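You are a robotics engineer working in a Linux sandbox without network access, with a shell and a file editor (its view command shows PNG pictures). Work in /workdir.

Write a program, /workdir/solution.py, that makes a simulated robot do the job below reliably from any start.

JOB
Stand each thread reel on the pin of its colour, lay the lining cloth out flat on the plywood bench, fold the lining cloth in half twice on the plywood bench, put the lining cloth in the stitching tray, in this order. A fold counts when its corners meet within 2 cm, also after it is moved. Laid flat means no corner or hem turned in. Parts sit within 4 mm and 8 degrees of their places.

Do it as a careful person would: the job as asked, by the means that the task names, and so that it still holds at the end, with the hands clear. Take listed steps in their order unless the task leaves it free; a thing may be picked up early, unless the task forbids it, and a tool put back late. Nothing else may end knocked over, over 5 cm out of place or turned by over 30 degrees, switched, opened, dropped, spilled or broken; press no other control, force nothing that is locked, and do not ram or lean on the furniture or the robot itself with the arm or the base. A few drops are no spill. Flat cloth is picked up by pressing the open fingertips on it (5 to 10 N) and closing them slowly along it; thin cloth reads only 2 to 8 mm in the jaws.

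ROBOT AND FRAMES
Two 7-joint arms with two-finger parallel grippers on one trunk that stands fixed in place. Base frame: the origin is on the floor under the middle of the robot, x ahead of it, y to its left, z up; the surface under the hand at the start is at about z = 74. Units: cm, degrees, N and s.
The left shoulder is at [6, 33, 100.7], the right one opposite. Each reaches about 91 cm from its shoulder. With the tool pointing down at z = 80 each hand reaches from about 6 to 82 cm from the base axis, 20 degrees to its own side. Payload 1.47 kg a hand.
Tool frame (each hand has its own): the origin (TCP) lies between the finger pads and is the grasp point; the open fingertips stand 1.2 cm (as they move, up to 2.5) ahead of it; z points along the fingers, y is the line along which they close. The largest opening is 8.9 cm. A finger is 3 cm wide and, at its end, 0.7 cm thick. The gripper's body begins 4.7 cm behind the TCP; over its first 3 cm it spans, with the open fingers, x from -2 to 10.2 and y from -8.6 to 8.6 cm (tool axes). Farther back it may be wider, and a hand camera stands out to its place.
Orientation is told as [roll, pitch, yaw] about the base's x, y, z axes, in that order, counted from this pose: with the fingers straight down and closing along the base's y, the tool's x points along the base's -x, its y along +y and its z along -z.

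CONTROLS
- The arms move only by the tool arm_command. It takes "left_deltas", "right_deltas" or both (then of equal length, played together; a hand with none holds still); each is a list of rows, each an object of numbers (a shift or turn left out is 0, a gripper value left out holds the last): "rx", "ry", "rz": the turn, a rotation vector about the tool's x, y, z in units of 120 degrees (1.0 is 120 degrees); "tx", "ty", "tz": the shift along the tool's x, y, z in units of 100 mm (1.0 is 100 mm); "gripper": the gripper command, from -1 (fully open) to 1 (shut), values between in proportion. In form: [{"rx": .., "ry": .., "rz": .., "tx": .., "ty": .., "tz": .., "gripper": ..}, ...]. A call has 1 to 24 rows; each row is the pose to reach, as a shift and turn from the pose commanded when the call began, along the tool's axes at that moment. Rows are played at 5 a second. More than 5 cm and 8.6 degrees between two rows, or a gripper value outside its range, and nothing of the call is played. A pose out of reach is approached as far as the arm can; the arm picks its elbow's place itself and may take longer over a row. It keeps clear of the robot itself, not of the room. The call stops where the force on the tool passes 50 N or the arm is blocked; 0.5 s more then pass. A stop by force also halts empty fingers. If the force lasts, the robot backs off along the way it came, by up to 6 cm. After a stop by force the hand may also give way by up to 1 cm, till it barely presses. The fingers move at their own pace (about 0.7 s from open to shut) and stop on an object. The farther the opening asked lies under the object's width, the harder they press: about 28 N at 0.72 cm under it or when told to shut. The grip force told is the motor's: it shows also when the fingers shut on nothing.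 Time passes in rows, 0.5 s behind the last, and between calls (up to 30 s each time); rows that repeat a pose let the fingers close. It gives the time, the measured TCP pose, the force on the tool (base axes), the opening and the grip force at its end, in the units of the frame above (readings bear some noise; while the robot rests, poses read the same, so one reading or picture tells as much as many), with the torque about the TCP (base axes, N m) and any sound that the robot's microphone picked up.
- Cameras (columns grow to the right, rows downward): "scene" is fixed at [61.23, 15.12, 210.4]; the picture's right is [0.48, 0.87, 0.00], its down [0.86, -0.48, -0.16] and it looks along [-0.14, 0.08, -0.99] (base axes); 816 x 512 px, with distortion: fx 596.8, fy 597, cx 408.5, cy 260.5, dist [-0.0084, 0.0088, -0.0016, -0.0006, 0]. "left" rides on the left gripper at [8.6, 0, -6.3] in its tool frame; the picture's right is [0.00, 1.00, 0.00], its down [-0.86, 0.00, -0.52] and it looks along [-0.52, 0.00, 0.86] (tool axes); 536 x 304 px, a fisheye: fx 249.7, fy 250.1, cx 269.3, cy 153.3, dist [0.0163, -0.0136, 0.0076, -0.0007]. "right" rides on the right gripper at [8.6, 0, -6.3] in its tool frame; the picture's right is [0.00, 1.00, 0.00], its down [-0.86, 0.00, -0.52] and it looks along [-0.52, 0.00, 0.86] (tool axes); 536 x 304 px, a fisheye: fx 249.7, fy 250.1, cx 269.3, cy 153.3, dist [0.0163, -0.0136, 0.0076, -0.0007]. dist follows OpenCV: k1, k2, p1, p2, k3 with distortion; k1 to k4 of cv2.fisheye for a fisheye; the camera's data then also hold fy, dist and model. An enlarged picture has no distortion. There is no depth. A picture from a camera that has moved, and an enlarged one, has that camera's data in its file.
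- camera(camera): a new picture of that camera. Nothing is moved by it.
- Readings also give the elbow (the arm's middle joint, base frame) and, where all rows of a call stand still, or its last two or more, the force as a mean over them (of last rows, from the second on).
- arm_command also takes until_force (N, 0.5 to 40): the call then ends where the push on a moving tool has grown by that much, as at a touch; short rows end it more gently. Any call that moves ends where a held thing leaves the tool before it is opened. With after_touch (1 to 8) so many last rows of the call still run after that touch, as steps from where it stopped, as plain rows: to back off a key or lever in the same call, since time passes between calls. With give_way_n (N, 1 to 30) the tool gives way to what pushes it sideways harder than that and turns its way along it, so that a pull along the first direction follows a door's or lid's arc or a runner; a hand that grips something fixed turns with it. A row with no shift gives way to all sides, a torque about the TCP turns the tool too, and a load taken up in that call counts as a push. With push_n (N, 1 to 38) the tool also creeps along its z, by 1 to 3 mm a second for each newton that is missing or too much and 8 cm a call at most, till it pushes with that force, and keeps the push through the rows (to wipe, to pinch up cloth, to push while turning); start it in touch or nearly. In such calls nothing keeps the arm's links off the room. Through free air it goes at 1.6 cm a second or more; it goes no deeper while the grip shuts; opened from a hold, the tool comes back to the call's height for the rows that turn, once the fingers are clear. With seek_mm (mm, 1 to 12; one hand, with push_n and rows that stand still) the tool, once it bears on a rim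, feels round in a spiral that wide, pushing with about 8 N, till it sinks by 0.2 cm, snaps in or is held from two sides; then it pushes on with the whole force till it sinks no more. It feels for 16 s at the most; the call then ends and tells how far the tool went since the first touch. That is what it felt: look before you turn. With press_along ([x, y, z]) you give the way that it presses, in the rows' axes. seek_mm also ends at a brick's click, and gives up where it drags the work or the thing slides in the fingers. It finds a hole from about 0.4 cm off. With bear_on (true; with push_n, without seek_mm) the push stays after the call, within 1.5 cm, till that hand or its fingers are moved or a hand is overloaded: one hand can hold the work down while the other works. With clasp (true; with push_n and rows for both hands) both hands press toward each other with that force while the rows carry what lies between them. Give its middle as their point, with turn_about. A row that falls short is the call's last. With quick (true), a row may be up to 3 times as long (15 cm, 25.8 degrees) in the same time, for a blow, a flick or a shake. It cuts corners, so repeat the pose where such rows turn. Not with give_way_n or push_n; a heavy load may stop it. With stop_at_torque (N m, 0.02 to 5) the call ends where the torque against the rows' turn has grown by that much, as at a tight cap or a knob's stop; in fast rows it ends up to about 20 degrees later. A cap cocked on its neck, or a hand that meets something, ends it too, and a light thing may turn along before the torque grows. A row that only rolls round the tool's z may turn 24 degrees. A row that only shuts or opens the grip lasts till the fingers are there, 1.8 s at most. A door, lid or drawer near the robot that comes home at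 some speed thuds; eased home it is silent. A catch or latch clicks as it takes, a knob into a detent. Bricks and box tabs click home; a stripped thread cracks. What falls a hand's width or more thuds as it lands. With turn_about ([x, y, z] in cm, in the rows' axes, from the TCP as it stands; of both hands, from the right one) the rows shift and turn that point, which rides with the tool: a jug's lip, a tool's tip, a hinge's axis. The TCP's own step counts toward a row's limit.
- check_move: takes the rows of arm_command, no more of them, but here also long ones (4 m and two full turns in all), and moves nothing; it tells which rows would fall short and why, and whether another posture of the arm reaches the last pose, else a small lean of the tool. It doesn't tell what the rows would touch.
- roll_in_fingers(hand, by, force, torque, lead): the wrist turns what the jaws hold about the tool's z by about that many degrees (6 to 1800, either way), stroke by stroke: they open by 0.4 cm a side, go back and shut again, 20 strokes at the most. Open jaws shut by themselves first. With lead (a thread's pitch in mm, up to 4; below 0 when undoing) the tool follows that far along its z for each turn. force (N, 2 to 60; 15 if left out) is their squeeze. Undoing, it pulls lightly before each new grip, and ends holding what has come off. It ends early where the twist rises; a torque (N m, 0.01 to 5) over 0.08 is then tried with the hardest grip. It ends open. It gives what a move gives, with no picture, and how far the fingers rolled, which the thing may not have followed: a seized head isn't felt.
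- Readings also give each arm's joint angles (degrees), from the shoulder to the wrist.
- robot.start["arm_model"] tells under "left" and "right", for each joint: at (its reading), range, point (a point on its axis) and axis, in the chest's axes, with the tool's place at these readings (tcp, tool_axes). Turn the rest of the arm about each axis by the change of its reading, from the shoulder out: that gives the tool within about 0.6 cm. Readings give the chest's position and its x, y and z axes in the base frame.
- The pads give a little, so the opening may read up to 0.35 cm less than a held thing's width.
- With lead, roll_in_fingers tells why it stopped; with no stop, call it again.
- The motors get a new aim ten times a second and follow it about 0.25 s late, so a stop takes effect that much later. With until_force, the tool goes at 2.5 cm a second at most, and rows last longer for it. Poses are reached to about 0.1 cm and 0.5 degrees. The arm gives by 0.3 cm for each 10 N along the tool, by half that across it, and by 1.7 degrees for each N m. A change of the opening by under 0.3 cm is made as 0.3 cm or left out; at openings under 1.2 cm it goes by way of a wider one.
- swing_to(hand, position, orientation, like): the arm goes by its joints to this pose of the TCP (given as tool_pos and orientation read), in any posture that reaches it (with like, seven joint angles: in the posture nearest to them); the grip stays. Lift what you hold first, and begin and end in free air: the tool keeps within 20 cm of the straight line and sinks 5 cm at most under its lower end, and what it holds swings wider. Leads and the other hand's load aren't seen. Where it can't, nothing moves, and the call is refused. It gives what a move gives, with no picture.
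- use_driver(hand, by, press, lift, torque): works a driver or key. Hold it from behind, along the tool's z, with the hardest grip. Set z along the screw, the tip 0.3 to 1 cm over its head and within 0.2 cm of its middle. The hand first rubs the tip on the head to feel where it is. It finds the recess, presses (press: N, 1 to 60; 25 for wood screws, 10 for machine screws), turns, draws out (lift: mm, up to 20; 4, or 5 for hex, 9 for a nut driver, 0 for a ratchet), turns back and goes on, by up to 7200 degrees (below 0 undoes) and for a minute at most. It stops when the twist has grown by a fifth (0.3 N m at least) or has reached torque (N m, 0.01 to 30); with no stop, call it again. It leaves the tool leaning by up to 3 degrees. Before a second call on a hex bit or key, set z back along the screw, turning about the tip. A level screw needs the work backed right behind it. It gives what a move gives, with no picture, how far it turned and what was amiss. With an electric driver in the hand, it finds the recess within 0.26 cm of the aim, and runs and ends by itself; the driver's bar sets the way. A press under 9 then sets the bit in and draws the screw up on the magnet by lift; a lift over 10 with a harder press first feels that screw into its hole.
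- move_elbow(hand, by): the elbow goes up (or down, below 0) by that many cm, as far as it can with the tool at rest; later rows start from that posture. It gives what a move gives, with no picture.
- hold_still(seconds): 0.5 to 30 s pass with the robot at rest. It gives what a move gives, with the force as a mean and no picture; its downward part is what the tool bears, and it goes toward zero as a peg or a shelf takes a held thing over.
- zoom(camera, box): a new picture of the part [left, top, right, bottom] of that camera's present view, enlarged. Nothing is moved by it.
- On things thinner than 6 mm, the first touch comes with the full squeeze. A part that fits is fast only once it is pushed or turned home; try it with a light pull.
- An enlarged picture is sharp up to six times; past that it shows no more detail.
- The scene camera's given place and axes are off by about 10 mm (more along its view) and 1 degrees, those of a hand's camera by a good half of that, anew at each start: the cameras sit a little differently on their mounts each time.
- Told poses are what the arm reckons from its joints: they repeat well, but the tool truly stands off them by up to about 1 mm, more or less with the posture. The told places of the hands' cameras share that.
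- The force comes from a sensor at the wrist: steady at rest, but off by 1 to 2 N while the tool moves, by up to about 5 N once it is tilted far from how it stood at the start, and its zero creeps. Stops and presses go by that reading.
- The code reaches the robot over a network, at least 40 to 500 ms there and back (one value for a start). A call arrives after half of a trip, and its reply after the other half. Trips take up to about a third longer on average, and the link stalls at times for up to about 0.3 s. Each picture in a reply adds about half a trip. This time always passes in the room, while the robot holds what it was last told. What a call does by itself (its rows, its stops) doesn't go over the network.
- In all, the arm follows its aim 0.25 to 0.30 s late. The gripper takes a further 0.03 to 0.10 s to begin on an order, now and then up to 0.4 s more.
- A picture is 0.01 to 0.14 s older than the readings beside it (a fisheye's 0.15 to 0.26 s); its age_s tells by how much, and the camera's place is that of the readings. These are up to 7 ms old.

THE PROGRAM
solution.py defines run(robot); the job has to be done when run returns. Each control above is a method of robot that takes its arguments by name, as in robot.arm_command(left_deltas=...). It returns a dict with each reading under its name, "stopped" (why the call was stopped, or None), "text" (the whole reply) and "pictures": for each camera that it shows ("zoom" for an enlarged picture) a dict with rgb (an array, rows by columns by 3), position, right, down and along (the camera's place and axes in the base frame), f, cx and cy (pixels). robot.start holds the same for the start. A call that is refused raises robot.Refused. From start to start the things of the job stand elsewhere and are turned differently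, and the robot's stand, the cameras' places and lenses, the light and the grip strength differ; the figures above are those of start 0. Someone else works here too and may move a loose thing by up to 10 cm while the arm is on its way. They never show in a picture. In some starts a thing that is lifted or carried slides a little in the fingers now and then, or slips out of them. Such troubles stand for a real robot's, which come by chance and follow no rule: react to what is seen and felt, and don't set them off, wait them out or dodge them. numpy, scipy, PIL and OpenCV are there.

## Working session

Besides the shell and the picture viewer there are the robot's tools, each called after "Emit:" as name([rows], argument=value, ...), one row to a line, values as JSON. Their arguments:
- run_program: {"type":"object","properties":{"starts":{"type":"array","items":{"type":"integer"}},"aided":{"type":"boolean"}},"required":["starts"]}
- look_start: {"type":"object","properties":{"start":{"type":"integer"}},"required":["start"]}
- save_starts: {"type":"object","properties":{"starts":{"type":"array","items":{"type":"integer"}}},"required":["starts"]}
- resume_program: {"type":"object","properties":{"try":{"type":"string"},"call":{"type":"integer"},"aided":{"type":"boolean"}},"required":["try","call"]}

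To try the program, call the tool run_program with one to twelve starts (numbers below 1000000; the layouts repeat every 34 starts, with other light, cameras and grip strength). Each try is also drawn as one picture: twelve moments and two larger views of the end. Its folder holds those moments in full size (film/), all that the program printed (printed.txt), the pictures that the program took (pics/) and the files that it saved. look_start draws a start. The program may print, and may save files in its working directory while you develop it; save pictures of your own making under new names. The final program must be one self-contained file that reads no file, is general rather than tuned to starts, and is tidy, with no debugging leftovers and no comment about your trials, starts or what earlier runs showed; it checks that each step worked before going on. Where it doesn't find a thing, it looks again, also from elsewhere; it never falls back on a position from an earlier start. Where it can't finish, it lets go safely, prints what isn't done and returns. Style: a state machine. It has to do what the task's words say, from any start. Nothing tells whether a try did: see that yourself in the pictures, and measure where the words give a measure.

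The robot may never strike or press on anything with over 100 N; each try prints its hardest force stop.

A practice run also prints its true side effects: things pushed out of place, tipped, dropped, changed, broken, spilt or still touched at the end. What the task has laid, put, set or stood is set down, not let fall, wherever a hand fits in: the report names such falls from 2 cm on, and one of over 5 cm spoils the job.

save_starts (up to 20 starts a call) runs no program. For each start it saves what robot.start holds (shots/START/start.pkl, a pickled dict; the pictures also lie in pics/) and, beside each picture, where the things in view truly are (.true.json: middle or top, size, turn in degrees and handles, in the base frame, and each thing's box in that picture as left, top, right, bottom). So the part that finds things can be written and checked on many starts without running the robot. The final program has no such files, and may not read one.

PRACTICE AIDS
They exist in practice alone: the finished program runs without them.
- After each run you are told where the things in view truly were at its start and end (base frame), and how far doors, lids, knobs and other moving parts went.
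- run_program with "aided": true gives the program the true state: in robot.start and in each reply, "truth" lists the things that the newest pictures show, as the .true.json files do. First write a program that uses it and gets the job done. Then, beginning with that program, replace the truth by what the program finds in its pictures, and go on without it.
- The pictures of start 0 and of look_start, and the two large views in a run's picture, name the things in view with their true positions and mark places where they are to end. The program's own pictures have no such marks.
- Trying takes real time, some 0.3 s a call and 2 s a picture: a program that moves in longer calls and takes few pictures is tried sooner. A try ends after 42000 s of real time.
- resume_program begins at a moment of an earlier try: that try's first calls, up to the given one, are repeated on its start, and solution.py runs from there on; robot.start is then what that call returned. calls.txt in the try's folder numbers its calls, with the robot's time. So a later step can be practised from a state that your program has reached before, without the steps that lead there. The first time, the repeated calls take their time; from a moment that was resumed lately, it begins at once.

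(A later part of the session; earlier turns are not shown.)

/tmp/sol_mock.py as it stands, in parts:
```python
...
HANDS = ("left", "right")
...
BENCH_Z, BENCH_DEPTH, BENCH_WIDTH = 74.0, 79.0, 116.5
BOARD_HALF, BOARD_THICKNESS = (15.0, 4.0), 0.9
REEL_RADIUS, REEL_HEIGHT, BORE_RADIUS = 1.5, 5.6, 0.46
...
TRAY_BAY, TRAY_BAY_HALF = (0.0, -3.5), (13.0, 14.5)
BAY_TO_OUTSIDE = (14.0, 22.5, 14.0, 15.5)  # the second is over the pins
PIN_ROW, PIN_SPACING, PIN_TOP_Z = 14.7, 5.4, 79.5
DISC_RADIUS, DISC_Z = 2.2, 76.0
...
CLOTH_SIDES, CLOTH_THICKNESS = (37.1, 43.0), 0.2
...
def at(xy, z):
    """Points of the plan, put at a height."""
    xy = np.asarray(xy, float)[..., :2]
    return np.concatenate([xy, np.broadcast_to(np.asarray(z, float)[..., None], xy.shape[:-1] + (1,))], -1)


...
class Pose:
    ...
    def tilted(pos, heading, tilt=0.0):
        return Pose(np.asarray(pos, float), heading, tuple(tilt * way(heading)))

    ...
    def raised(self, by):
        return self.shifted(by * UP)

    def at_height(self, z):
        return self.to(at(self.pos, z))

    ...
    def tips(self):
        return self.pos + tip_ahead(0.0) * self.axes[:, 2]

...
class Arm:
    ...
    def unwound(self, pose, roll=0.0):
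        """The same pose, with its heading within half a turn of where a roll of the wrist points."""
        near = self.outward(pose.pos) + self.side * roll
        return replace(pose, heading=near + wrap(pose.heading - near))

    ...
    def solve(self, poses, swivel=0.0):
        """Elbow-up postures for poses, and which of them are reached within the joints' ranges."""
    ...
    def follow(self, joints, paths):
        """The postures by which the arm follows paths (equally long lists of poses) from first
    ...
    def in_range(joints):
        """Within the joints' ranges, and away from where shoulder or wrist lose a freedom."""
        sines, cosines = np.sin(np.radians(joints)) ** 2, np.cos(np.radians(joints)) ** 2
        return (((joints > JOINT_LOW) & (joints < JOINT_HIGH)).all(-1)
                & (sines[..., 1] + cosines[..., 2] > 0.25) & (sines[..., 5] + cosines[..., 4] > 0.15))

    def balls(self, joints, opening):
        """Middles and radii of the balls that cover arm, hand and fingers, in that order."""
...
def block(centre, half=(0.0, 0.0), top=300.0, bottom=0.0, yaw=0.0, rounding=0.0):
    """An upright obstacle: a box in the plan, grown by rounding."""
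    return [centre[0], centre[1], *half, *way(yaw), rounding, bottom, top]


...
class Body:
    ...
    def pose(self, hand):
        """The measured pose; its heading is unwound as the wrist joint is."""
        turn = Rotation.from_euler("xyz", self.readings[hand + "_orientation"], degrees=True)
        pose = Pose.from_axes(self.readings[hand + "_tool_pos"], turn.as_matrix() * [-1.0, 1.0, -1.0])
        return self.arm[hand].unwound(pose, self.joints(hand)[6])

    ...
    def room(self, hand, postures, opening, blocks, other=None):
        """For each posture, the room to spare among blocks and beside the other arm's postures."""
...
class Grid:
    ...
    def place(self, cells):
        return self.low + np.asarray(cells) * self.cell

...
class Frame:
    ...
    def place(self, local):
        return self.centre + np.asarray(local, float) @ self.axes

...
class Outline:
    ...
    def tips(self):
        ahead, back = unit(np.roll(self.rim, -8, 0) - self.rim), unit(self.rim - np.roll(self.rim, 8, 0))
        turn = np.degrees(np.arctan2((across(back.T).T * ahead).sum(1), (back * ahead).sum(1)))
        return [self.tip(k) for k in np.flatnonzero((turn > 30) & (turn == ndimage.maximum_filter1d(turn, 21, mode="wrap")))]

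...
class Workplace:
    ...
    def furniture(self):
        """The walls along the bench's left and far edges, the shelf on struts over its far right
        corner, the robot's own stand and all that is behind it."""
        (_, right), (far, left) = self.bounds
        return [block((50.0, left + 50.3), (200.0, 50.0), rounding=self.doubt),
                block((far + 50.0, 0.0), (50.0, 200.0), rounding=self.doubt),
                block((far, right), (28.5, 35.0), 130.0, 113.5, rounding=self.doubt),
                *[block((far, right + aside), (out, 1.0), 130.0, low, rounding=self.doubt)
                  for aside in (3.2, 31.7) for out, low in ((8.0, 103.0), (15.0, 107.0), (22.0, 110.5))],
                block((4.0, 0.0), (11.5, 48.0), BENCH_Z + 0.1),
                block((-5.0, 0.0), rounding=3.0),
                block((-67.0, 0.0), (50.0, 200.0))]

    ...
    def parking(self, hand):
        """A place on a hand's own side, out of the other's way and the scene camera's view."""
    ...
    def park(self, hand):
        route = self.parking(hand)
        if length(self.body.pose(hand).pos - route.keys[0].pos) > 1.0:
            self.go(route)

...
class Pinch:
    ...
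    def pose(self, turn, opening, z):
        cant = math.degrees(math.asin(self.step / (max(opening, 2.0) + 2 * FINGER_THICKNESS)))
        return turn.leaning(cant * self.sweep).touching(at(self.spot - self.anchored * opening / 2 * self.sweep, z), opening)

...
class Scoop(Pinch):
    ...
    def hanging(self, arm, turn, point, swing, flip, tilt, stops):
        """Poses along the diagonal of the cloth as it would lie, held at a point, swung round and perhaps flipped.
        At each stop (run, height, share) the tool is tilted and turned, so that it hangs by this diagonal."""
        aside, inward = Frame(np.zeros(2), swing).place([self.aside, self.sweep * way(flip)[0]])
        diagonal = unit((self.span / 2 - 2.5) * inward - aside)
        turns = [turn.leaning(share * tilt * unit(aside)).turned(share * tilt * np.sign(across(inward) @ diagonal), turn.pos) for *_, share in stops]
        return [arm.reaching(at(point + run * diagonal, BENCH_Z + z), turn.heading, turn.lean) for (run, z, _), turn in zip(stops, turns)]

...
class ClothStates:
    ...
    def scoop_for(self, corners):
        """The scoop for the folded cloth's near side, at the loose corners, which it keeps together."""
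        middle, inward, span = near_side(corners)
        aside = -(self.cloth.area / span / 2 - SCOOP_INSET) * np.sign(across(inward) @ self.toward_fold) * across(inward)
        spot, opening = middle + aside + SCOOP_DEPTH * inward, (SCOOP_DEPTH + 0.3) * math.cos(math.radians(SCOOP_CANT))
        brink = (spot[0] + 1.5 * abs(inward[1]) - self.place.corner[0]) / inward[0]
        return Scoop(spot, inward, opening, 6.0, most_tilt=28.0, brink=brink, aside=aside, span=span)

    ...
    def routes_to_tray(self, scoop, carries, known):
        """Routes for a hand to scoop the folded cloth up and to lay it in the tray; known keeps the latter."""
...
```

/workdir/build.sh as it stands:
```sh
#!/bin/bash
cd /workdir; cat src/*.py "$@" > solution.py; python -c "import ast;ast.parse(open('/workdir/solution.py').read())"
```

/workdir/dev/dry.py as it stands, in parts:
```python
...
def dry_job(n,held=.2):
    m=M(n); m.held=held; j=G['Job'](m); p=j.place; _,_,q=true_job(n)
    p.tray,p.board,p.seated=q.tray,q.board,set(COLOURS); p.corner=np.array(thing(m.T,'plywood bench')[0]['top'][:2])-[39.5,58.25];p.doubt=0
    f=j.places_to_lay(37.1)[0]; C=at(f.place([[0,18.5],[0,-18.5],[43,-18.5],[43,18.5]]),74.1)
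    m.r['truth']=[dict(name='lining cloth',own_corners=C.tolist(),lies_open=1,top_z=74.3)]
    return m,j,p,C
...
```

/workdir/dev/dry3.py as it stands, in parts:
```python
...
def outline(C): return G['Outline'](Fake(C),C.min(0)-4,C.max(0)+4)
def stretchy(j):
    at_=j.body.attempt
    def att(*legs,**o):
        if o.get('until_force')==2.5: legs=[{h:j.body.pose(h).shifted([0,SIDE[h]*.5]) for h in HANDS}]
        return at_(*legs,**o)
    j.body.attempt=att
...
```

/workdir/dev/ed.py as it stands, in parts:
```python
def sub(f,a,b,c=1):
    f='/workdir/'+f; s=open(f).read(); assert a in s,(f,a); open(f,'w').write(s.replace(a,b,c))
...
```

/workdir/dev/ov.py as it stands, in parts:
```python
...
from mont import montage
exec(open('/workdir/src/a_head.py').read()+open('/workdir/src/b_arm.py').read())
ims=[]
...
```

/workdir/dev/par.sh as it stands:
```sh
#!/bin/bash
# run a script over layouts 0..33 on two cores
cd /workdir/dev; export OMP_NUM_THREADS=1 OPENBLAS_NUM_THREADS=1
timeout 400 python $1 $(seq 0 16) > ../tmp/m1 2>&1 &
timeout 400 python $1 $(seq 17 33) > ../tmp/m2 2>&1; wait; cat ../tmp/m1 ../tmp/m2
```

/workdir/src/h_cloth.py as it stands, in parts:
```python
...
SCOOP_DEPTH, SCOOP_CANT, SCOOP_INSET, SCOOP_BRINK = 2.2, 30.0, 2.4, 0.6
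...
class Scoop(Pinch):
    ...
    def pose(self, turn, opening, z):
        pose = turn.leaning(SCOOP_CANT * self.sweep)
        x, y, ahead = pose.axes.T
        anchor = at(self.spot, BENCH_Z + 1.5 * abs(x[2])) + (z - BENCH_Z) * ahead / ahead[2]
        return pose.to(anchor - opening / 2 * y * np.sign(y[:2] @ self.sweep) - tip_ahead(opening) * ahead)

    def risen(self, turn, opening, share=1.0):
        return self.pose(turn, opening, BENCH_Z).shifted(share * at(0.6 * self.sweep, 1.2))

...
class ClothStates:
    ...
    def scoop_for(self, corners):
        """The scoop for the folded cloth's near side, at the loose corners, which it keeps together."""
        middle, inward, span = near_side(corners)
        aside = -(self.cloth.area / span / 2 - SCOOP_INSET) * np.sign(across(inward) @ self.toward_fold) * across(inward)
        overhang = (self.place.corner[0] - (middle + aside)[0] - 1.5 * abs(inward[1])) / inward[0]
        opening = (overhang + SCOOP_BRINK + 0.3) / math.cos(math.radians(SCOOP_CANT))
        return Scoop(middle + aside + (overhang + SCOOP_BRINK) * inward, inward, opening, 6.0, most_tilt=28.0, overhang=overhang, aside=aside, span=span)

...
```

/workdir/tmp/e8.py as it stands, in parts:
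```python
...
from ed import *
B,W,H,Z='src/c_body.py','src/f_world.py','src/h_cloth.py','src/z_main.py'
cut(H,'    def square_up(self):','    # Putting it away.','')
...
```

```bash
cd /workdir; python - <<'EOF'
import sys; sys.path.insert(0,'dev')
from ed import *
H='src/h_cloth.py'
sub(H,"opening = (overhang + SCOOP_BRINK + 0.3) / math.cos(math.radians(SCOOP_CANT))","opening = (overhang + SCOOP_BRINK + 0.6) * math.cos(math.radians(SCOOP_CANT))")
EOF
./build.sh exp/dbg.py; cp solution.py /tmp/sol_mock.py; cd dev; time SOL=/tmp/sol_mock.py ./par.sh dry12.py | cut -c1-330 | sed -E 's/room[0-9.]+//g; s/ +/ /g'
```

```text
0 | 20 | patrlll(1s) | f1D n6 [36. 39.]/106 free1(2s) | f2 -14 l l7 L31 s5 | p[ 0. -4.]o8 | p[-5. 9.]o8 | D l l16 y58 (0, 45, 0) L22 s3 r0.9(2s) | f2 14 l l0 L15 s5 | Setback('NOPUSH [39. 31.]')
1 | 20 | patlrll(2s) | f1D n1 [32. 9.]/90 free2(1s) | f2 -14 l l7 L31 s5 | Setback('NOPUSH [32. 19.]') | f2 14 l l16 L34 s5 | Setback('NOPUSH [32. 0.]')
2 | 25 | patlrrl(2s) | f1D n1 [37. 2.]/90 free2(1s) | f2 14 r l0 L30 s5 | p[-4. 18.]o8 | D r l0 y4 (0, 45, 0) L0 s0 r1.6(2s) | f2 -14 l l7 L31 s5 | p[ -4. -18.]o8 | D r l0 y1 (0, 45, 0) L15 s3 r0.7(2s)
3 | 20 | patlrrl(2s) | f1D n1 [32. 9.]/90 free2(1s) | f2 -14 l l7 L31 s5 | Setback('NOPUSH [32. 19.]') | f2 14 r l0 L15 s5 | Setback('NOPUSH [32. 0.]')
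4 | 25 | patlrll(2s) | f1D n1 [37. 19.]/90 free2(1s) | f2 14 l l0 L30 s5 | p[-1. 4.]o8 | p[-1. 4.]o8 | p[-0. 2.]o8 | p[-1. 2.]o8 | p[-1. -6.]o8 | D r l0 y9 (0, 45, 0) L15 s3 r0.7(6s) | f2 -14 l l7 L31 s5 | p[ -4. -22.]o0 | D r l7 y14 (0, 45, 0) L7 s0 r1.7(2s)
5 | 20 | patlrrl(1s) | f1D n1 [32. 0.]/90 free2(1s) | f2 -14 l l7 L31 s5 | Setback('NOPUSH [32. 10.]') | f2 14 r l7 L31 s5 | Setback('NOPUSH [32. -9.]')
6 | 20 | patlrll(3s) | f1D n1 [32. 6.]/90 free2(1s) | f2 -14 l l7 L31 s5 | Setback('NOPUSH [32. 16.]') | f2 14 r l0 L15 s5 | Setback('NOPUSH [32. -3.]')
7 | 20 | patrllr(3s) | f1D n5 [34. 6.]/98 free1(2s) | f2 14 r l7 L17 s5 | Setback('NOPUSH [36. -3.]') | f2 -14 r l7 L7 s5 | Setback('NOPUSH [33. 16.]')
8 | 25 | patlrll(2s) | f1D n1 [37. 10.]/90 free2(1s) | f2 14 l l0 L30 s5 | p[-4. 18.]o8 | D r l7 y12 (0, 45, 0) L7 s3 r1.2(2s) | f2 -14 l l7 L31 s5 | p[ -4. -18.]o0 | D r l0 y9 (0, 45, 0) L15 s3 r0.7(2s)
9 | 25 | patlrrl(2s) | f1D n1 [37. 0.]/90 free2(1s) | f2 -14 l l7 L31 s5 | p[ -4. -18.]o8 | D r l0 y-1 (0, 45, 0) L0 s3 r1.0(3s) | f2 14 l l0 L15 s5 | p[-4. 18.]o8 | D r l0 y2 (0, 45, 0) L0 s3 r1.1(2s)
10 | 20 | patlrll(2s) | f1D n1 [32. 5.]/90 free2(1s) | f2 -14 l l7 L31 s5 | Setback('NOPUSH [32. 15.]') | f2 14 r l0 L30 s5 | Setback('NOPUSH [32. -4.]')
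11 | 20 | patlrll(2s) | f1D n1 [32. 12.]/90 free2(1s) | f2 -14 l l7 L31 s5 | Setback('NOPUSH [32. 22.]') | f2 14 l l16 L34 s5 | Setback('NOPUSH [32. 3.]')
12 | 25 | patlrrl(1s) | f1D n1 [37. -0.]/90 free2(1s) | f2 14 r l0 L30 s5 | p[-4. 18.]o8 | D r l7 y2 (0, 45, 0) L7 s0 r1.5(2s) | f2 -14 l l0 L30 s5 | p[ -4. -18.]o8 | D r l7 y-2 (0, 45, 0) L7 s3 r0.9(3s)
13 | 25 | patlrll(2s) | f1D n1 [37. 12.]/90 free2(1s) | f2 -14 l l0 L30 s5 | p[ -4. -18.]o8 | D r l0 y11 (0, 45, 0) L0 s3 r1.3(2s) | f2 14 l l0 L15 s5 | p[-4. 18.]o8 | D l l16 y14 (0, 30, 20) L25 s3 r0.5(2s)
14 | 25 | patlrll(2s) | f1D n1 [37. 5.]/90 free2(1s) | f2 -14 l l0 L30 s5 | p[ -4. -18.]o8 | D r l0 y4 (0, 45, 0) L15 s3 r0.7(2s) | f2 14 l l0 L30 s5 | p[-4. 18.]o8 | D r l0 y7 (0, 45, 0) L0 s0 r1.5(2s)
15 | 20 | patlrrl(2s) | f1D n1 [32. 3.]/90 free2(1s) | f2 14 r l7 L31 s5 | Setback('NOPUSH [32. -6.]') | f2 -14 r l0 L0 s5 | Setback('NOPUSH [32. 13.]')
16 | 25 | patlrll(1s) | f1D n1 [37. 10.]/90 free2(1s) | f2 14 l l0 L30 s5 | p[-4. 18.]o8 | D r l0 y12 (0, 45, 0) L0 s0 r1.7(2s) | f2 -14 l l7 L31 s5 | p[ -4. -18.]o8 | D r l0 y9 (0, 45, 0) L0 s3 r1.1(2s)
17 | 25 | patlrll(2s) | f1D n1 [37. 9.]/90 free2(1s) | f2 -14 l l7 L31 s5 | p[ -4. -18.]o8 | D r l7 y8 (0, 45, 0) L17 s3 r0.8(2s) | f2 14 l l0 L15 s5 | p[-4. 16.]o8 | D r l7 y9 (0, 45, 0) L7 s0 r1.7(3s)
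18 | 25 | patlrrl(1s) | f1D n1 [36. 7.]/90 free1(1s) | f2 14 l l0 L30 s5 | p[-3. 14.]o8 | D r l0 y5 (0, 45, 0) L0 s3 r0.2(2s) | f2 -14 l l7 L31 s5 | p[ -3. -14.]o0 | D r l0 y9 (0, 45, 0) L0 s0 r0.1(1s)
19 | 25 | patllll(1s) | f1D n1 [37. 12.]/90 free2(1s) | f2 -14 l l0 L30 s5 | p[ -4. -18.]o8 | D r l0 y11 (0, 45, 0) L15 s3 r0.7(1s) | f2 14 l l0 L15 s5 | p[-4. 16.]o8 | D r l7 y12 (0, 45, 0) L7 s3 r1.4(3s)
20 | 25 | patlrrl(1s) | f1D n1 [37. 10.]/90 free2(1s) | f2 -14 l l0 L30 s5 | p[ -4. -18.]o8 | D r l0 y9 (0, 45, 0) L0 s0 r1.5(1s) | f2 14 r l16 L34 s5 | p[-4. 18.]o8 | D r l7 y12 (0, 45, 0) L7 s3 r1.5(1s)
21 | 25 | patlrll(2s) | f1D n1 [37. 9.]/90 free2(1s) | f2 -14 l l0 L30 s5 | p[ -4. -18.]o8 | D r l0 y8 (0, 45, 0) L0 s3 r1.1(2s) | f2 14 l l0 L30 s5 | p[-4. 18.]o8 | D r l7 y11 (0, 45, 0) L7 s3 r1.7(2s)
22 | 25 | patlrrl(2s) | f1D n1 [37. 0.]/90 free2(1s) | f2 -14 l l7 L31 s5 | p[ -4. -18.]o8 | D r l0 y-1 (0, 45, 0) L0 s3 r1.1(2s) | f2 14 r l7 L31 s5 | p[-4. 18.]o8 | D r l0 y2 (0, 45, 0) L0 s3 r1.1(2s)
23 | 20 | patlrrl(2s) | f1D n2 [33. 3.]/98 free0(1s) | f2 14 r l7 L31 s5 | Setback('NOPUSH [35. -6.]') | f2 -14 r l0 L0 s5 | Setback('NOPUSH [32. 13.]')
24 | 25 | patlrrl(1s) | f1D n1 [37. 1.]/90 free2(1s) | f2 14 r l0 L30 s5 | p[-4. 18.]o8 | D r l0 y3 (0, 45, 0) L15 s3 r0.7(2s) | f2 -14 l l7 L31 s5 | p[ -4. -18.]o8 | D r l0 y-0 (0, 45, 0) L0 s0 r1.3(2s)
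25 | 20 | patlrrl(1s) | f1D n1 [32. 0.]/90 free2(1s) | f2 14 r l7 L31 s5 | Setback('NOPUSH [32. -9.]') | f2 -14 l l16 L34 s5 | Setback('NOPUSH [32. 10.]')
26 | 25 | patllll(1s) | f1D n1 [37. 11.]/90 free2(1s) | f2 -14 l l0 L30 s5 | p[ -4. -18.]o8 | D r l0 y10 (0, 45, 0) L0 s3 r1.1(2s) | f2 14 l l0 L30 s5 | p[-4. 18.]o8 | D r l7 y13 (0, 45, 0) L7 s3 r1.9(2s)
27 | 25 | patrrll(2s) | f1D n1 [37. 11.]/90 free2(1s) | f2 -14 l l7 L31 s5 | p[ -4. -18.]o0 | D r l0 y10 (0, 45, 0) L0 s3 r1.6(2s) | f2 14 l l0 L0 s5 | p[-4. 18.]o8 | D r l7 y13 (0, 45, 0) L17 s3 r0.9(1s)
28 | 20 | patlrll(2s) | f1D n1 [32. 15.]/90 free2(1s) | f2 -14 l l16 L34 s5 | Setback('NOPUSH [32. 25.]') | f2 14 l l16 L34 s5 | Setback('NOPUSH [32. 6.]')
29 | 20 | patrlll(3s) | f1D n1 [32. 4.]/90 free2(1s) | f2 -14 l l7 L31 s5 | Setback('NOPUSH [32. 14.]') | f2 14 l l7 L31 s5 | Setback('NOPUSH [32. -5.]')
30 | 20 | patlrll(2s) | f1D n1 [32. 19.]/90 free2(1s) | f2 14 l l7 L31 s5 | Setback('NOPUSH [32. 10.]') | f2 -14 l l16 L34 s5 | Setback('NOPUSH [32. 29.]')
31 | 25 | patlrrl(1s) | f1D n1 [37. 0.]/90 free2(1s) | f2 -14 l l7 L31 s5 | p[ -4. -18.]o8 | D r l0 y-1 (0, 45, 0) L0 s0 r2.5(3s) | f2 14 r l7 L31 s5 | p[-4. 18.]o8 | D r l0 y2 (0, 45, 0) L0 s3 r1.1(2s)
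32 | 25 | patrlll(1s) | f1D n1 [36. 28.]/90 free1(1s) | f2 14 l l0 L0 s5 | p[-1. 6.]o0 | p[-0. 2.]o8 | p[-1. -6.]o8 | D l l16 y14 (0, 30, 0) L16 s3 r1.1(6s) | f2 -14 l l7 L7 s5 | Setback('NOPUSH [36. 38.]')
33 | 25 | patlrll(2s) | f1D n1 [37. 15.]/90 free2(1s) | f2 14 l l0 L30 s5 | p[-4. 14.]o0 | D r l7 y13 (0, 45, 0) L7 s3 r1.3(3s) | f2 -14 l l7 L31 s5 | p[ -4. -18.]o8 | D r l7 y14 (0, 45, 0) L7 s3 r1.7(2s)
real	3m39.085s
user	6m26.841s
sys	0m16.257s
```

```bash
cd /workdir/dev; cat > dry20.py <<'EOF'
from why import *
m,j,p,C0=dry_job(int(sys.argv[1]),.3); b=j.body; park(p)
blocks=p.furniture()
for cant in (30,26,22):
  G['SCOOP_CANT']=cant
  for y in (-20,-10,0,10,20,30):
    half=np.array([9.3,10.75]); c=np.array([p.corner[0]-2.7+9.3,y-8.3]); S=G['rectangle'](c-half,c+half); j.cloth=outline(S); j.toward_fold=np.array([0,-1.])
    s=j.scoop_for(j.cloth.corners); out=[]
    for h in HANDS:
      for side in(90,-90):
        arm=b.arm[h]; best=None
        for tilt in (0,7,-7,16,-16):
          turn=arm.unwound(G['Pose'].tilted(G['at'](s.spot,74),side,tilt)); g=s.pose(turn,s.opening,74.)
          q,ok=arm.solve([g]*3,np.array(G['SWIVELS']))
          for k in range(3):
            if not ok[k]: continue
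            r=b.room(h,q[k:k+1],s.opening,blocks)[0]; mid,rad=arm.balls(q[k:k+1],s.opening); sp=(G['gaps'](mid,blocks)-rad-b.MARGINS)[0]
            ab=(mid[0,:29,2]-74-(rad+b.MARGINS)[:29])
            if best is None or r>best[0]: best=(r,f'{h[0]}{side} t{tilt} r{r:.1f} ball{sp.argmin()}:{sp.min():.1f} ab{ab.argmin()}:{ab.min():.1f} q4 {q[k,3]:.0f}')
        out.append(best[1] if best else f'{h[0]}{side} -')
    print(cant,y,f'o{s.opening:.1f}',*out,sep=' | ')
EOF
SOL=/tmp/sol_mock.py python dry20.py 5 | cut -c1-220
```

```text
30 | -20 | o3.4 | l90 t16 r-0.3 ball45:-0.3 ab0:4.2 q4 93 | l-90 t-16 r-0.3 ball34:-0.3 ab26:1.6 q4 93 | r90 - | r-90 -
30 | -10 | o3.4 | l90 t16 r-0.3 ball45:-0.3 ab0:4.2 q4 116 | l-90 t-16 r-0.3 ball34:-0.3 ab26:1.6 q4 116 | r90 t-7 r-0.3 ball44:-0.3 ab27:3.0 q4 165 | r-90 t7 r-0.3 ball35:-0.3 ab0:4.2 q4 165
30 | 0 | o3.4 | l90 t-7 r-0.3 ball44:-0.3 ab27:3.0 q4 155 | l-90 t7 r-0.3 ball35:-0.3 ab0:4.2 q4 155 | r90 t7 r-0.3 ball45:-0.3 ab0:4.2 q4 154 | r-90 t-7 r-0.3 ball34:-0.3 ab26:3.0 q4 154
30 | 10 | o3.4 | l90 t7 r-0.3 ball45:-0.3 ab0:4.2 q4 166 | l-90 t-7 r-0.3 ball34:-0.3 ab26:3.0 q4 166 | r90 t-16 r-0.3 ball44:-0.3 ab27:1.6 q4 118 | r-90 t16 r-0.3 ball35:-0.3 ab0:4.2 q4 116
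30 | 20 | o3.4 | l90 - | l-90 - | r90 t16 r-0.3 ball45:-0.3 ab0:4.2 q4 121 | r-90 t-16 r-0.3 ball34:-0.3 ab26:1.6 q4 122
30 | 30 | o3.4 | l90 - | l-90 - | r90 t16 r-0.3 ball45:-0.3 ab0:4.2 q4 100 | r-90 t-16 r-0.3 ball34:-0.3 ab26:1.6 q4 100
26 | -20 | o3.5 | l90 - | l-90 t-16 r-0.2 ball32:-0.2 ab26:2.0 q4 91 | r90 - | r-90 -
26 | -10 | o3.5 | l90 t-16 r-4.6 ball14:-4.6 ab27:2.0 q4 132 | l-90 t-16 r-0.2 ball32:-0.2 ab26:2.0 q4 117 | r90 t-16 r-0.2 ball42:-0.2 ab27:2.0 q4 160 | r-90 t-7 r-0.4 ball33:-0.3 ab26:3.4 q4 168
26 | 0 | o3.5 | l90 t-16 r-3.0 ball16:-3.0 ab27:2.0 q4 159 | l-90 t-16 r-0.2 ball32:-0.2 ab26:2.0 q4 138 | r90 t-16 r-0.2 ball42:-0.2 ab27:2.0 q4 140 | r-90 t-16 r-3.4 ball16:-3.4 ab26:2.0 q4 159
26 | 10 | o3.5 | l90 t-7 r-0.5 ball43:-0.3 ab27:3.4 q4 168 | l-90 t-16 r-0.2 ball32:-0.2 ab26:2.0 q4 160 | r90 t-16 r-0.2 ball42:-0.2 ab27:2.0 q4 119 | r-90 t-16 r-4.6 ball14:-4.6 ab26:2.0 q4 132
26 | 20 | o3.5 | l90 - | l-90 - | r90 t16 r-0.2 ball43:-0.2 ab0:4.2 q4 121 | r-90 -
26 | 30 | o3.5 | l90 - | l-90 - | r90 t16 r-0.2 ball43:-0.2 ab0:4.2 q4 101 | r-90 -
22 | -20 | o3.6 | l90 t-16 r-5.5 ball10:-5.5 ab27:2.4 q4 130 | l-90 t-16 r-0.3 ball32:-0.3 ab26:2.4 q4 91 | r90 - | r-90 -
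22 | -10 | o3.6 | l90 t-16 r-3.6 ball14:-3.6 ab27:2.4 q4 132 | l-90 t-16 r-0.3 ball32:-0.3 ab26:2.4 q4 117 | r90 t-16 r-0.3 ball42:-0.3 ab27:2.4 q4 160 | r-90 t-7 r-0.4 ball32:-0.3 ab26:3.8 q4 168
22 | 0 | o3.6 | l90 t-7 r-0.3 ball42:-0.3 ab27:3.8 q4 162 | l-90 t-16 r-0.3 ball32:-0.3 ab26:2.4 q4 141 | r90 t-16 r-0.3 ball42:-0.3 ab27:2.4 q4 140 | r-90 t-7 r-0.3 ball32:-0.3 ab26:3.8 q4 161
22 | 10 | o3.6 | l90 t-7 r-0.5 ball42:-0.3 ab27:3.8 q4 168 | l-90 t-16 r-0.3 ball32:-0.3 ab26:2.4 q4 160 | r90 t-16 r-0.3 ball42:-0.3 ab27:2.4 q4 119 | r-90 t-16 r-3.6 ball14:-3.6 ab26:2.4 q4 132
22 | 20 | o3.6 | l90 - | l-90 - | r90 t16 r-0.3 ball43:-0.3 ab0:4.2 q4 123 | r-90 t-16 r-5.5 ball10:-5.5 ab26:2.4 q4 129
22 | 30 | o3.6 | l90 - | l-90 - | r90 t16 r-0.3 ball43:-0.3 ab0:4.2 q4 102 | r-90 -
```

```bash
cd /workdir; python - <<'EOF'
import sys; sys.path.insert(0,'dev')
from ed import *
H='src/h_cloth.py'
sub(H,"opening = (overhang + SCOOP_BRINK + 0.6) * math.cos(math.radians(SCOOP_CANT))","opening = (min(overhang + 0.6, self.place.corner[0] - STAND_FRONT - 1.8) + SCOOP_BRINK) * math.cos(math.radians(SCOOP_CANT))")
sub('src/f_world.py',"block((4.0, 0.0), (11.5, 48.0), BENCH_Z + 0.1)","block((0.0, 0.0), (STAND_FRONT, 48.0), BENCH_Z + 0.1)")
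sub('src/a_head.py',"BOARD_HALF, BOARD_THICKNESS","STAND_FRONT = 15.5  # of the robot's own stand, which is as high as the bench\nBOARD_HALF, BOARD_THICKNESS")
sub('src/a_head.py',"BAY_TO_OUTSIDE = (14.0, 22.5, 14.0, 15.5)  # the second is over the pins\n","")
EOF
grep -n BAY_TO_OUTSIDE src/* | head; ./build.sh exp/dbg.py; cp solution.py /tmp/sol_mock.py; cd dev; export OMP_NUM_THREADS=1 SOL=/tmp/sol_mock.py; (python dry12.py 0 1 3 5 6 7 10 32 > ../tmp/m1 & python dry12.py 11 15 23 25 28 29 30 > ../tmp/m2; wait); cat ../tmp/m1 ../tmp/m2 | cut -c1-330 | sed -E 's/room[0-9.]+//g; s/ +/ /g; s/pat\S+ \| //'
```

```text
0 | 20 | f1D n6 [36. 39.]/106 free1(2s) | f2 -14 l l7 L31 s5 | p[ 0. -4.]o8 | p[-5. 9.]o8 | D l l16 y58 (0, 45, 0) L22 s3 r0.9(2s) | f2 14 l l0 L15 s5 | Setback('NOPUSH [39. 31.]')
1 | 20 | f1D n1 [32. 9.]/90 free2(1s) | f2 -14 l l7 L31 s5 | Setback('NOPUSH [32. 19.]') | f2 14 l l16 L34 s5 | Setback('NOPUSH [32. 0.]')
3 | 20 | f1D n1 [32. 9.]/90 free2(1s) | f2 -14 l l7 L31 s5 | Setback('NOPUSH [32. 19.]') | f2 14 r l0 L15 s5 | Setback('NOPUSH [32. 0.]')
5 | 20 | f1D n1 [32. 0.]/90 free2(1s) | f2 -14 l l7 L31 s5 | Setback('NOPUSH [32. 10.]') | f2 14 r l7 L31 s5 | Setback('NOPUSH [32. -9.]')
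6 | 20 | f1D n1 [32. 6.]/90 free2(1s) | f2 -14 l l7 L31 s5 | Setback('NOPUSH [32. 16.]') | f2 14 r l0 L15 s5 | Setback('NOPUSH [32. -3.]')
7 | 20 | f1D n5 [34. 6.]/98 free1(2s) | f2 14 r l7 L17 s5 | Setback('NOPUSH [36. -3.]') | f2 -14 r l7 L7 s5 | Setback('NOPUSH [33. 16.]')
10 | 20 | f1D n1 [32. 5.]/90 free2(1s) | f2 -14 l l7 L31 s5 | Setback('NOPUSH [32. 15.]') | f2 14 r l0 L30 s5 | Setback('NOPUSH [32. -4.]')
32 | 25 | f1D n1 [36. 28.]/90 free1(1s) | f2 14 l l0 L0 s5 | p[-1. 6.]o0 | p[-0. 2.]o8 | p[-1. -6.]o8 | D l l16 y14 (0, 30, 0) L16 s3 r1.1(5s) | f2 -14 l l7 L7 s5 | Setback('NOPUSH [36. 38.]')
11 | 20 | f1D n1 [32. 12.]/90 free2(1s) | f2 -14 l l7 L31 s5 | Setback('NOPUSH [32. 22.]') | f2 14 l l16 L34 s5 | Setback('NOPUSH [32. 3.]')
15 | 20 | f1D n1 [32. 3.]/90 free2(1s) | f2 14 r l7 L31 s5 | Setback('NOPUSH [32. -6.]') | f2 -14 r l0 L0 s5 | Setback('NOPUSH [32. 13.]')
23 | 20 | f1D n2 [33. 3.]/98 free0(1s) | f2 14 r l7 L31 s5 | Setback('NOPUSH [35. -6.]') | f2 -14 r l0 L0 s5 | Setback('NOPUSH [32. 13.]')
25 | 20 | f1D n1 [32. 0.]/90 free2(1s) | f2 14 r l7 L31 s5 | Setback('NOPUSH [32. -9.]') | f2 -14 l l16 L34 s5 | Setback('NOPUSH [32. 10.]')
28 | 20 | f1D n1 [32. 15.]/90 free2(1s) | f2 -14 l l16 L34 s5 | Setback('NOPUSH [32. 25.]') | f2 14 l l16 L34 s5 | Setback('NOPUSH [32. 6.]')
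29 | 20 | f1D n1 [32. 4.]/90 free2(1s) | f2 -14 l l7 L31 s5 | Setback('NOPUSH [32. 14.]') | f2 14 l l7 L31 s5 | Setback('NOPUSH [32. -5.]')
30 | 20 | f1D n1 [32. 19.]/90 free2(1s) | f2 14 l l7 L31 s5 | Setback('NOPUSH [32. 10.]') | f2 -14 l l16 L34 s5 | Setback('NOPUSH [32. 29.]')
```

```bash
cd /workdir/dev; cat > dry21.py <<'EOF'
from why import *
m,j,p,C0=dry_job(int(sys.argv[1]),.3); b=j.body; park(p); stretchy(j)
for y in (-10,0,10,20):
    half=np.array([9.3,10.75]); c=np.array([p.corner[0]-2.7+9.3,y-8.3]); S=G['rectangle'](c-half,c+half); j.cloth=outline(S); j.toward_fold=np.array([0,-1.])
    s=j.scoop_for(j.cloth.corners)
    for h in HANDS:
      for side in(90,-90):
        arm=b.arm[h]
        for tilt in (0,):
          turn=arm.unwound(G['Pose'].tilted(G['at'](s.spot,74),side,tilt)); g=s.pose(turn,s.opening,74.); keys=[g.at_height(91),g.raised(7),g.raised(3),g.raised(1),g,s.risen(turn,0.)]
          out=[]
          for key in keys:
            q,ok=arm.solve([key]*3,np.array(G['SWIVELS'])); r=b.room(h,q,s.opening,p.blocks()); mid,rad=arm.balls(q,s.opening); sp=(G['gaps'](mid,p.blocks())-rad-b.MARGINS)
            k=np.argmax(np.where(ok,r,-9)); out.append(f'{r[k]:.1f}({sp[k].argmin()}:{sp[k].min():.1f} q{q[k,3]:.0f})' if ok[k] else '-')
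          print(y,f'o{s.opening:.1f}',h,side,*out)
EOF
SOL=/tmp/sol_mock.py python dry21.py 5 | cut -c1-220
```

```text
-10 o2.9 left 90 -0.9(16:-0.9 q131) 1.0(17:1.0 q132) 1.0(17:1.0 q134) 0.6(43:0.6 q133) -0.1(45:-0.1 q131) -
-10 o2.9 left -90 -0.9(16:-0.9 q131) 1.0(17:1.0 q132) 1.0(17:1.0 q134) 0.6(32:0.6 q131) -0.1(34:-0.1 q133) 2.4(34:2.4 q131)
-10 o2.9 right 90 4.1(0:4.1 q165) 3.3(0:4.1 q171) -0.7(40:2.0 q170) -0.7(43:0.6 q169) -0.8(45:-0.1 q169) -0.7(45:2.4 q169)
-10 o2.9 right -90 4.1(0:4.1 q165) 3.3(0:4.1 q171) -0.7(29:2.0 q170) -0.7(32:0.6 q169) -0.8(34:-0.1 q169) -
0 o2.9 left 90 -1.7(17:-1.7 q148) -1.1(17:-1.1 q152) -1.3(17:-1.3 q153) -1.0(17:-1.0 q152) -0.4(17:-0.4 q150) -
0 o2.9 left -90 -1.7(17:-1.7 q148) -1.1(17:-1.1 q152) -1.3(17:-1.3 q153) -1.0(17:-1.0 q152) -0.4(17:-0.4 q150) 0.6(17:0.6 q152)
0 o2.9 right 90 -1.8(17:-1.8 q147) -1.9(17:-1.9 q153) -1.4(17:-1.4 q153) -1.1(17:-1.1 q152) -0.5(17:-0.5 q149) 0.5(17:0.5 q152)
0 o2.9 right -90 -1.8(17:-1.8 q147) -1.9(17:-1.9 q153) -1.4(17:-1.4 q153) -1.1(17:-1.1 q152) -0.5(17:-0.5 q149) -
10 o2.9 left 90 1.5(6:1.5 q165) 3.3(0:4.1 q171) -0.7(40:2.0 q170) -0.8(43:0.6 q169) -0.9(45:-0.1 q169) -
10 o2.9 left -90 1.5(6:1.5 q165) 3.3(0:4.1 q171) -0.7(29:2.0 q170) -0.8(32:0.6 q169) -0.9(34:-0.1 q169) -0.8(34:2.4 q169)
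10 o2.9 right 90 -0.9(16:-0.9 q131) 1.0(17:1.0 q131) 1.1(17:1.1 q134) 0.6(43:0.6 q133) -0.1(45:-0.1 q133) 2.4(45:2.4 q133)
10 o2.9 right -90 -0.9(16:-0.9 q131) 1.0(17:1.0 q131) 1.1(17:1.1 q134) 0.6(32:0.6 q133) -0.1(34:-0.1 q130) -
20 o2.9 left 90 - - - - - -
20 o2.9 left -90 - - - - - -
20 o2.9 right 90 4.1(0:4.1 q106) 4.1(0:4.1 q109) 2.0(40:2.0 q111) 0.6(43:0.6 q111) -0.1(45:-0.1 q108) 2.4(45:2.4 q111)
20 o2.9 right -90 4.1(0:4.1 q106) 4.1(0:4.1 q109) 2.0(29:2.0 q109) 0.6(32:0.6 q111) -0.1(34:-0.1 q111) -
```

```bash
cd /workdir; python - <<'EOF'
import sys; sys.path.insert(0,'dev')
from ed import *
H='src/h_cloth.py'
sub(H,"STAND_FRONT - 1.8)","STAND_FRONT - 1.9)")
sub(H,"anchor = at(self.spot, BENCH_Z + 1.5 * abs(x[2]))","anchor = at(self.spot, BENCH_Z + CLOTH_THICKNESS + 1.5 * abs(x[2]))")
sub(H,"at(0.6 * self.sweep, 1.2)","at(0.6 * self.sweep, 1.0)")
sub('src/f_world.py',"(STAND_FRONT, 48.0), BENCH_Z + 0.1)","(STAND_FRONT, 48.0), BENCH_Z)")
EOF
./build.sh exp/dbg.py; cp solution.py /tmp/sol_mock.py; cd dev; export OMP_NUM_THREADS=1 SOL=/tmp/sol_mock.py; (python dry12.py 0 1 3 5 6 7 10 32 > ../tmp/m1 & python dry12.py 11 15 23 25 28 29 30 > ../tmp/m2; wait); cat ../tmp/m1 ../tmp/m2 | cut -c1-330 | sed -E 's/room[0-9.]+//g; s/ +/ /g; s/pat\S+ \| //'
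```

```text
0 | 20 | f1D n6 [36. 39.]/106 free1(2s) | f2 -14 l l7 L31 s5 | p[ 0. -4.]o8 | p[-5. 9.]o8 | D l l16 y58 (0, 45, 0) L22 s3 r0.9(2s) | f2 14 l l0 L15 s5 | p[-14. 23.]o0 | p[ 0. 19.]o0 | D l l7 y64 (0, 45, 0) L7 s3 r1.2(4s)
1 | 20 | f1D n1 [32. 9.]/90 free2(1s) | f2 -14 l l7 L31 s5 | p[ -4. -18.]o8 | D l l0 y8 (0, 45, 0) L0 s3 r0.8(2s) | f2 14 l l16 L34 s5 | p[-1. 6.]o8 | p[-1. 2.]o8 | p[-1. 2.]o8 | p[-2. -8.]o8 | D r l7 y-5 (0, 45, 0) L7 s0 r1.5(10s)
3 | 20 | f1D n1 [32. 9.]/90 free2(1s) | f2 -14 l l7 L31 s5 | p[ -4. -20.]o8 | p[ 0. -8.]o8 | D r l7 y-2 (0, 45, 0) L7 s0 r1.4(7s) | f2 14 r l0 L15 s5 | p[-1. 6.]o8 | p[-0. 2.]o8 | p[-0. 2.]o8 | p[-2. -8.]o8 | D r l7 y-5 (0, 45, 0) L7 s0 r1.5(10s)
5 | 20 | f1D n1 [32. 0.]/90 free2(1s) | f2 -14 l l7 L31 s5 | p[ -4. -20.]o8 | D r l7 y-3 (0, 30, 20) L25 s0 r1.3(2s) | f2 14 r l7 L31 s5 | p[-3. 12.]o8 | p[-1. -6.]o8 | D r l7 y-10 (0, 45, 0) L7 s0 r0.5(8s)
6 | 20 | f1D n1 [32. 6.]/90 free2(1s) | f2 -14 l l7 L31 s5 | p[ -4. -18.]o8 | D l l7 y5 (0, 30, 20) L27 s0 r1.1(2s) | f2 14 r l0 L15 s5 | p[-4. 14.]o8 | D l l7 y4 (0, 45, 0) L7 s0 r1.3(3s)
7 | 20 | f1D n5 [34. 6.]/98 free1(2s) | f2 14 r l7 L17 s5 | p[-8. 19.]o8 | p[-1. 2.]o8 | Setback('NOPUSH [27. 18.]') | f2 -14 r l7 L7 s5 | Setback('NOPUSH [33. 16.]')
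10 | 20 | f1D n1 [32. 5.]/90 free2(1s) | f2 -14 l l7 L31 s5 | p[ -4. -24.]o8 | D r l7 y-2 (0, 45, 0) L7 s3 r1.0(2s) | f2 14 r l0 L30 s5 | p[-4. 18.]o8 | D l l0 y7 (0, 30, 20) L27 s3 r0.8(2s)
32 | 25 | f1D n1 [36. 28.]/90 free1(1s) | f2 14 l l0 L0 s5 | p[-1. 6.]o0 | p[-0. 2.]o8 | p[-1. -6.]o8 | D l l16 y14 (0, 30, 0) L16 s3 r1.1(6s) | f2 -14 l l7 L7 s5 | Setback('NOPUSH [36. 38.]')
11 | 20 | f1D n1 [32. 12.]/90 free2(1s) | f2 -14 l l7 L31 s5 | p[ -4. -18.]o8 | D l l7 y11 (0, 45, 0) L7 s0 r1.5(2s) | f2 14 l l16 L34 s5 | p[-1. 6.]o8 | p[-0. 2.]o8 | p[ -2. -10.]o8 | D r l0 y-6 (0, 45, 0) L0 s3 r1.1(6s)
15 | 20 | f1D n1 [32. 3.]/90 free2(1s) | f2 14 r l7 L31 s5 | p[-3. 12.]o8 | p[-1. -6.]o8 | D r l0 y-7 (0, 45, 0) L0 s3 r1.2(4s) | f2 -14 r l0 L0 s5 | p[ -4. -22.]o8 | D r l7 y-2 (0, 45, 0) L7 s0 r1.7(2s)
23 | 20 | f1D n2 [33. 3.]/98 free0(2s) | f2 14 r l7 L31 s5 | p[-7. 19.]o0 | Setback('NOPUSH [27. 14.]') | f2 -14 r l0 L0 s5 | p[ -3. -24.]o0 | D r l0 y-6 (0, 45, 0) L15 s3 r0.8(25s)
25 | 20 | f1D n1 [32. 0.]/90 free2(1s) | f2 14 r l7 L31 s5 | p[-2. 10.]o8 | p[-1. 4.]o8 | p[-0. 2.]o8 | p[-1. -4.]o8 | D r l7 y-4 (0, 45, 0) L7 s0 r1.0(8s) | f2 -14 l l16 L34 s5 | p[ -4. -20.]o8 | D r l7 y-3 (0, 45, 0) L7 s0 r1.7(2s)
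28 | 20 | f1D n1 [32. 15.]/90 free2(1s) | f2 -14 l l16 L34 s5 | p[ -4. -22.]o8 | D l l7 y10 (0, 30, 20) L26 s0 r1.1(2s) | f2 14 l l16 L34 s5 | p[-1. 4.]o8 | p[-1. 4.]o8 | p[ -2. -10.]o8 | D r l7 y-3 (0, 45, 0) L7 s3 r0.6(6s)
29 | 20 | f1D n1 [32. 4.]/90 free2(1s) | f2 -14 l l7 L31 s5 | p[ -4. -18.]o8 | D l l7 y3 (0, 30, 20) L27 s3 r0.7(2s) | f2 14 l l7 L31 s5 | p[-2. 8.]o8 | p[-1. 2.]o8 | p[-0. 2.]o8 | p[-1. -6.]o8 | D r l0 y-6 (0, 45, 0) L0 s0 r1.5(12s)
30 | 20 | f1D n1 [32. 19.]/90 free2(1s) | f2 14 l l7 L31 s5 | p[-1. 4.]o8 | p[-0. 2.]o8 | p[ -3. -12.]o8 | D r l7 y-3 (0, 45, 0) L7 s0 r1.5(6s) | f2 -14 l l16 L34 s5 | p[ -4. -26.]o0 | D l l7 y10 (0, 45, 0) L17 s3 r0.8(2s)
```

```bash
cd /workdir/dev; cat > dry22.py <<'EOF'
from why import *
m,j,p,C0=dry_job(int(sys.argv[1]),.3); b=j.body; park(p); stretchy(j); print(p.tray,p.board)
for y in (4,8,12,16,20):
    half=np.array([9.3,10.75]); c=np.array([p.corner[0]-2.7+9.3,y-8.3]); S=G['rectangle'](c-half,c+half); j.cloth=outline(S); j.toward_fold=np.array([0,-1.])
    s=j.scoop_for(j.cloth.corners); br=b.routes; seen=[]
    def routes(h,o,*a,**k):
        R=br(h,o,*a,**k); seen.append(f'{h[0]} n{len(o)} k{len(o[0][1]) if o else 0} -> {len(R)} {max([r.room for r in R],default=-9):.1f}'); return R
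    b.routes=routes; r=j.routes_to_tray(s,G['CARRIES'][0],{}); b.routes=br
    print(y,bool(r),*seen[:8],sep=' | ')
    if y==16:
        h='right'; arm=b.arm[h]
        for side in(90,-90):
          turn=arm.unwound(G['Pose'].tilted(G['at'](s.spot,74),side,0)); g=s.pose(turn,s.opening,74.); shut=s.risen(turn,0.)
          for tilt in(30.,0.):
            keys=[g.at_height(91),g,shut,*s.hanging(arm,turn,shut.tips[:2],0.,0.,tilt,((0.0, 3.0, 0.0), (1.0, 5.0, 0.3), (9.0, s.hang - 7.0, 1.0), (12.0, s.hang + 7.0, 1.0)))]
            q,ok=arm.solve([keys[0]],np.array([0.])); post,kept=arm.follow(q,[G['between'](keys,[2]*6)]); print(side,tilt,ok,kept,arm.in_range(post[0])*1,b.room(h,post,s.opening,p.blocks(),p.parking('left').postures).round(1)); print(post[0,::3].round())
EOF
SOL=/tmp/sol_mock.py python dry22.py 3 | cut -c1-220
```

```text
Frame(centre=array([ 56.2, -29. ]), yaw=22.0) Frame(centre=array([39.1, 39.3]), yaw=0.0)
4 | False | l n14 k2 -> 7 0.3 | l n4 k7 -> 2 0.3 | r n14 k2 -> 8 -0.1 | r n0 k0 -> 0 -9.0 | l n36 k10 -> 0 -9.0 | l n36 k10 -> 0 -9.0 | l n36 k10 -> 0 -9.0
8 | False | l n14 k2 -> 5 0.1 | l n2 k7 -> 3 0.1 | r n14 k2 -> 9 0.3 | r n2 k7 -> 2 -1.4 | l n36 k10 -> 0 -9.0 | l n36 k10 -> 0 -9.0 | l n36 k10 -> 0 -9.0
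12 | False | l n14 k2 -> 4 -0.3 | l n0 k0 -> 0 -9.0 | r n14 k2 -> 11 0.3 | r n4 k7 -> 6 -3.3
16 | False | l n14 k2 -> 2 -0.5 | l n0 k0 -> 0 -9.0 | r n14 k2 -> 14 0.3 | r n10 k7 -> 17 -4.1
90 30.0 [ True] [ True] [1 1 1 1 1 1 1 1 1 1 1 1 1] [[-5.7 -2.3 -1.3 -1.7 -2.  -1.6  0.   2.2  4.2  4.2  4.2  4.2  4.2]]
[[ 87.  10.  -0. 118. -37.  57.  19.]
 [ 87.  27.  -3. 120. -47.  40.  33.]
 [ 61.  23.  12. 118.  -7.  40. -12.]
 [ 58.  -2.  11. 141.  -2.  22.  -0.]
 [ 56. -29.   4. 134.   3.  45.  -2.]]
90 0.0 [ True] [ True] [1 1 1 1 1 1 1 1 1 1 1 1 1] [[-5.7 -2.3 -1.3 -1.7 -2.  -1.6  0.   0.7  1.5  4.2  4.2  4.2  4.2]]
[[ 87.  10.  -0. 118. -37.  57.  19.]
 [ 87.  27.  -3. 120. -47.  40.  33.]
 [ 61.  23.  12. 118.  -7.  40. -12.]
 [ 56.   9.  13. 120.  -3.  51. -20.]
 [ 50.  -4.  10. 100.   1.  83. -30.]]
-90 30.0 [ True] [False] [1 1 1 1 1 0 0 0 0 0 0 0 0] [[-4.  -2.3 -1.3 -1.7 -2.  -1.6  0.   2.2  4.2  4.2  4.2  4.2  4.2]]
[[  87.   10.   -0.  118.  -37.   57. -161.]
 [  87.   27.   -3.  120.  -47.   40. -147.]
 [  61.   23.   12.  118.   -7.   40. -192.]
 [  58.   -2.   11.  141.   -2.   22. -180.]
 [  56.  -29.    4.  134.    3.   45. -182.]]
-90 0.0 [ True] [False] [1 1 1 1 1 0 0 0 0 0 0 0 0] [[-4.  -2.3 -1.3 -1.7 -2.  -1.6  0.   0.7  1.5  4.2  4.2  4.2  4.2]]
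[[  87.   10.   -0.  118.  -37.   57. -161.]
 [  87.   27.   -3.  120.  -47.   40. -147.]
 [  61.   23.   12.  118.   -7.   40. -192.]
 [  56.    9.   13.  120.   -3.   51. -200.]
 [  50.   -4.   10.  100.    1.   83. -210.]]
20 | False | l n14 k2 -> 3 -0.5 | l n0 k0 -> 0 -9.0 | r n14 k2 -> 19 0.3 | r n12 k7 -> 19 -6.4
```

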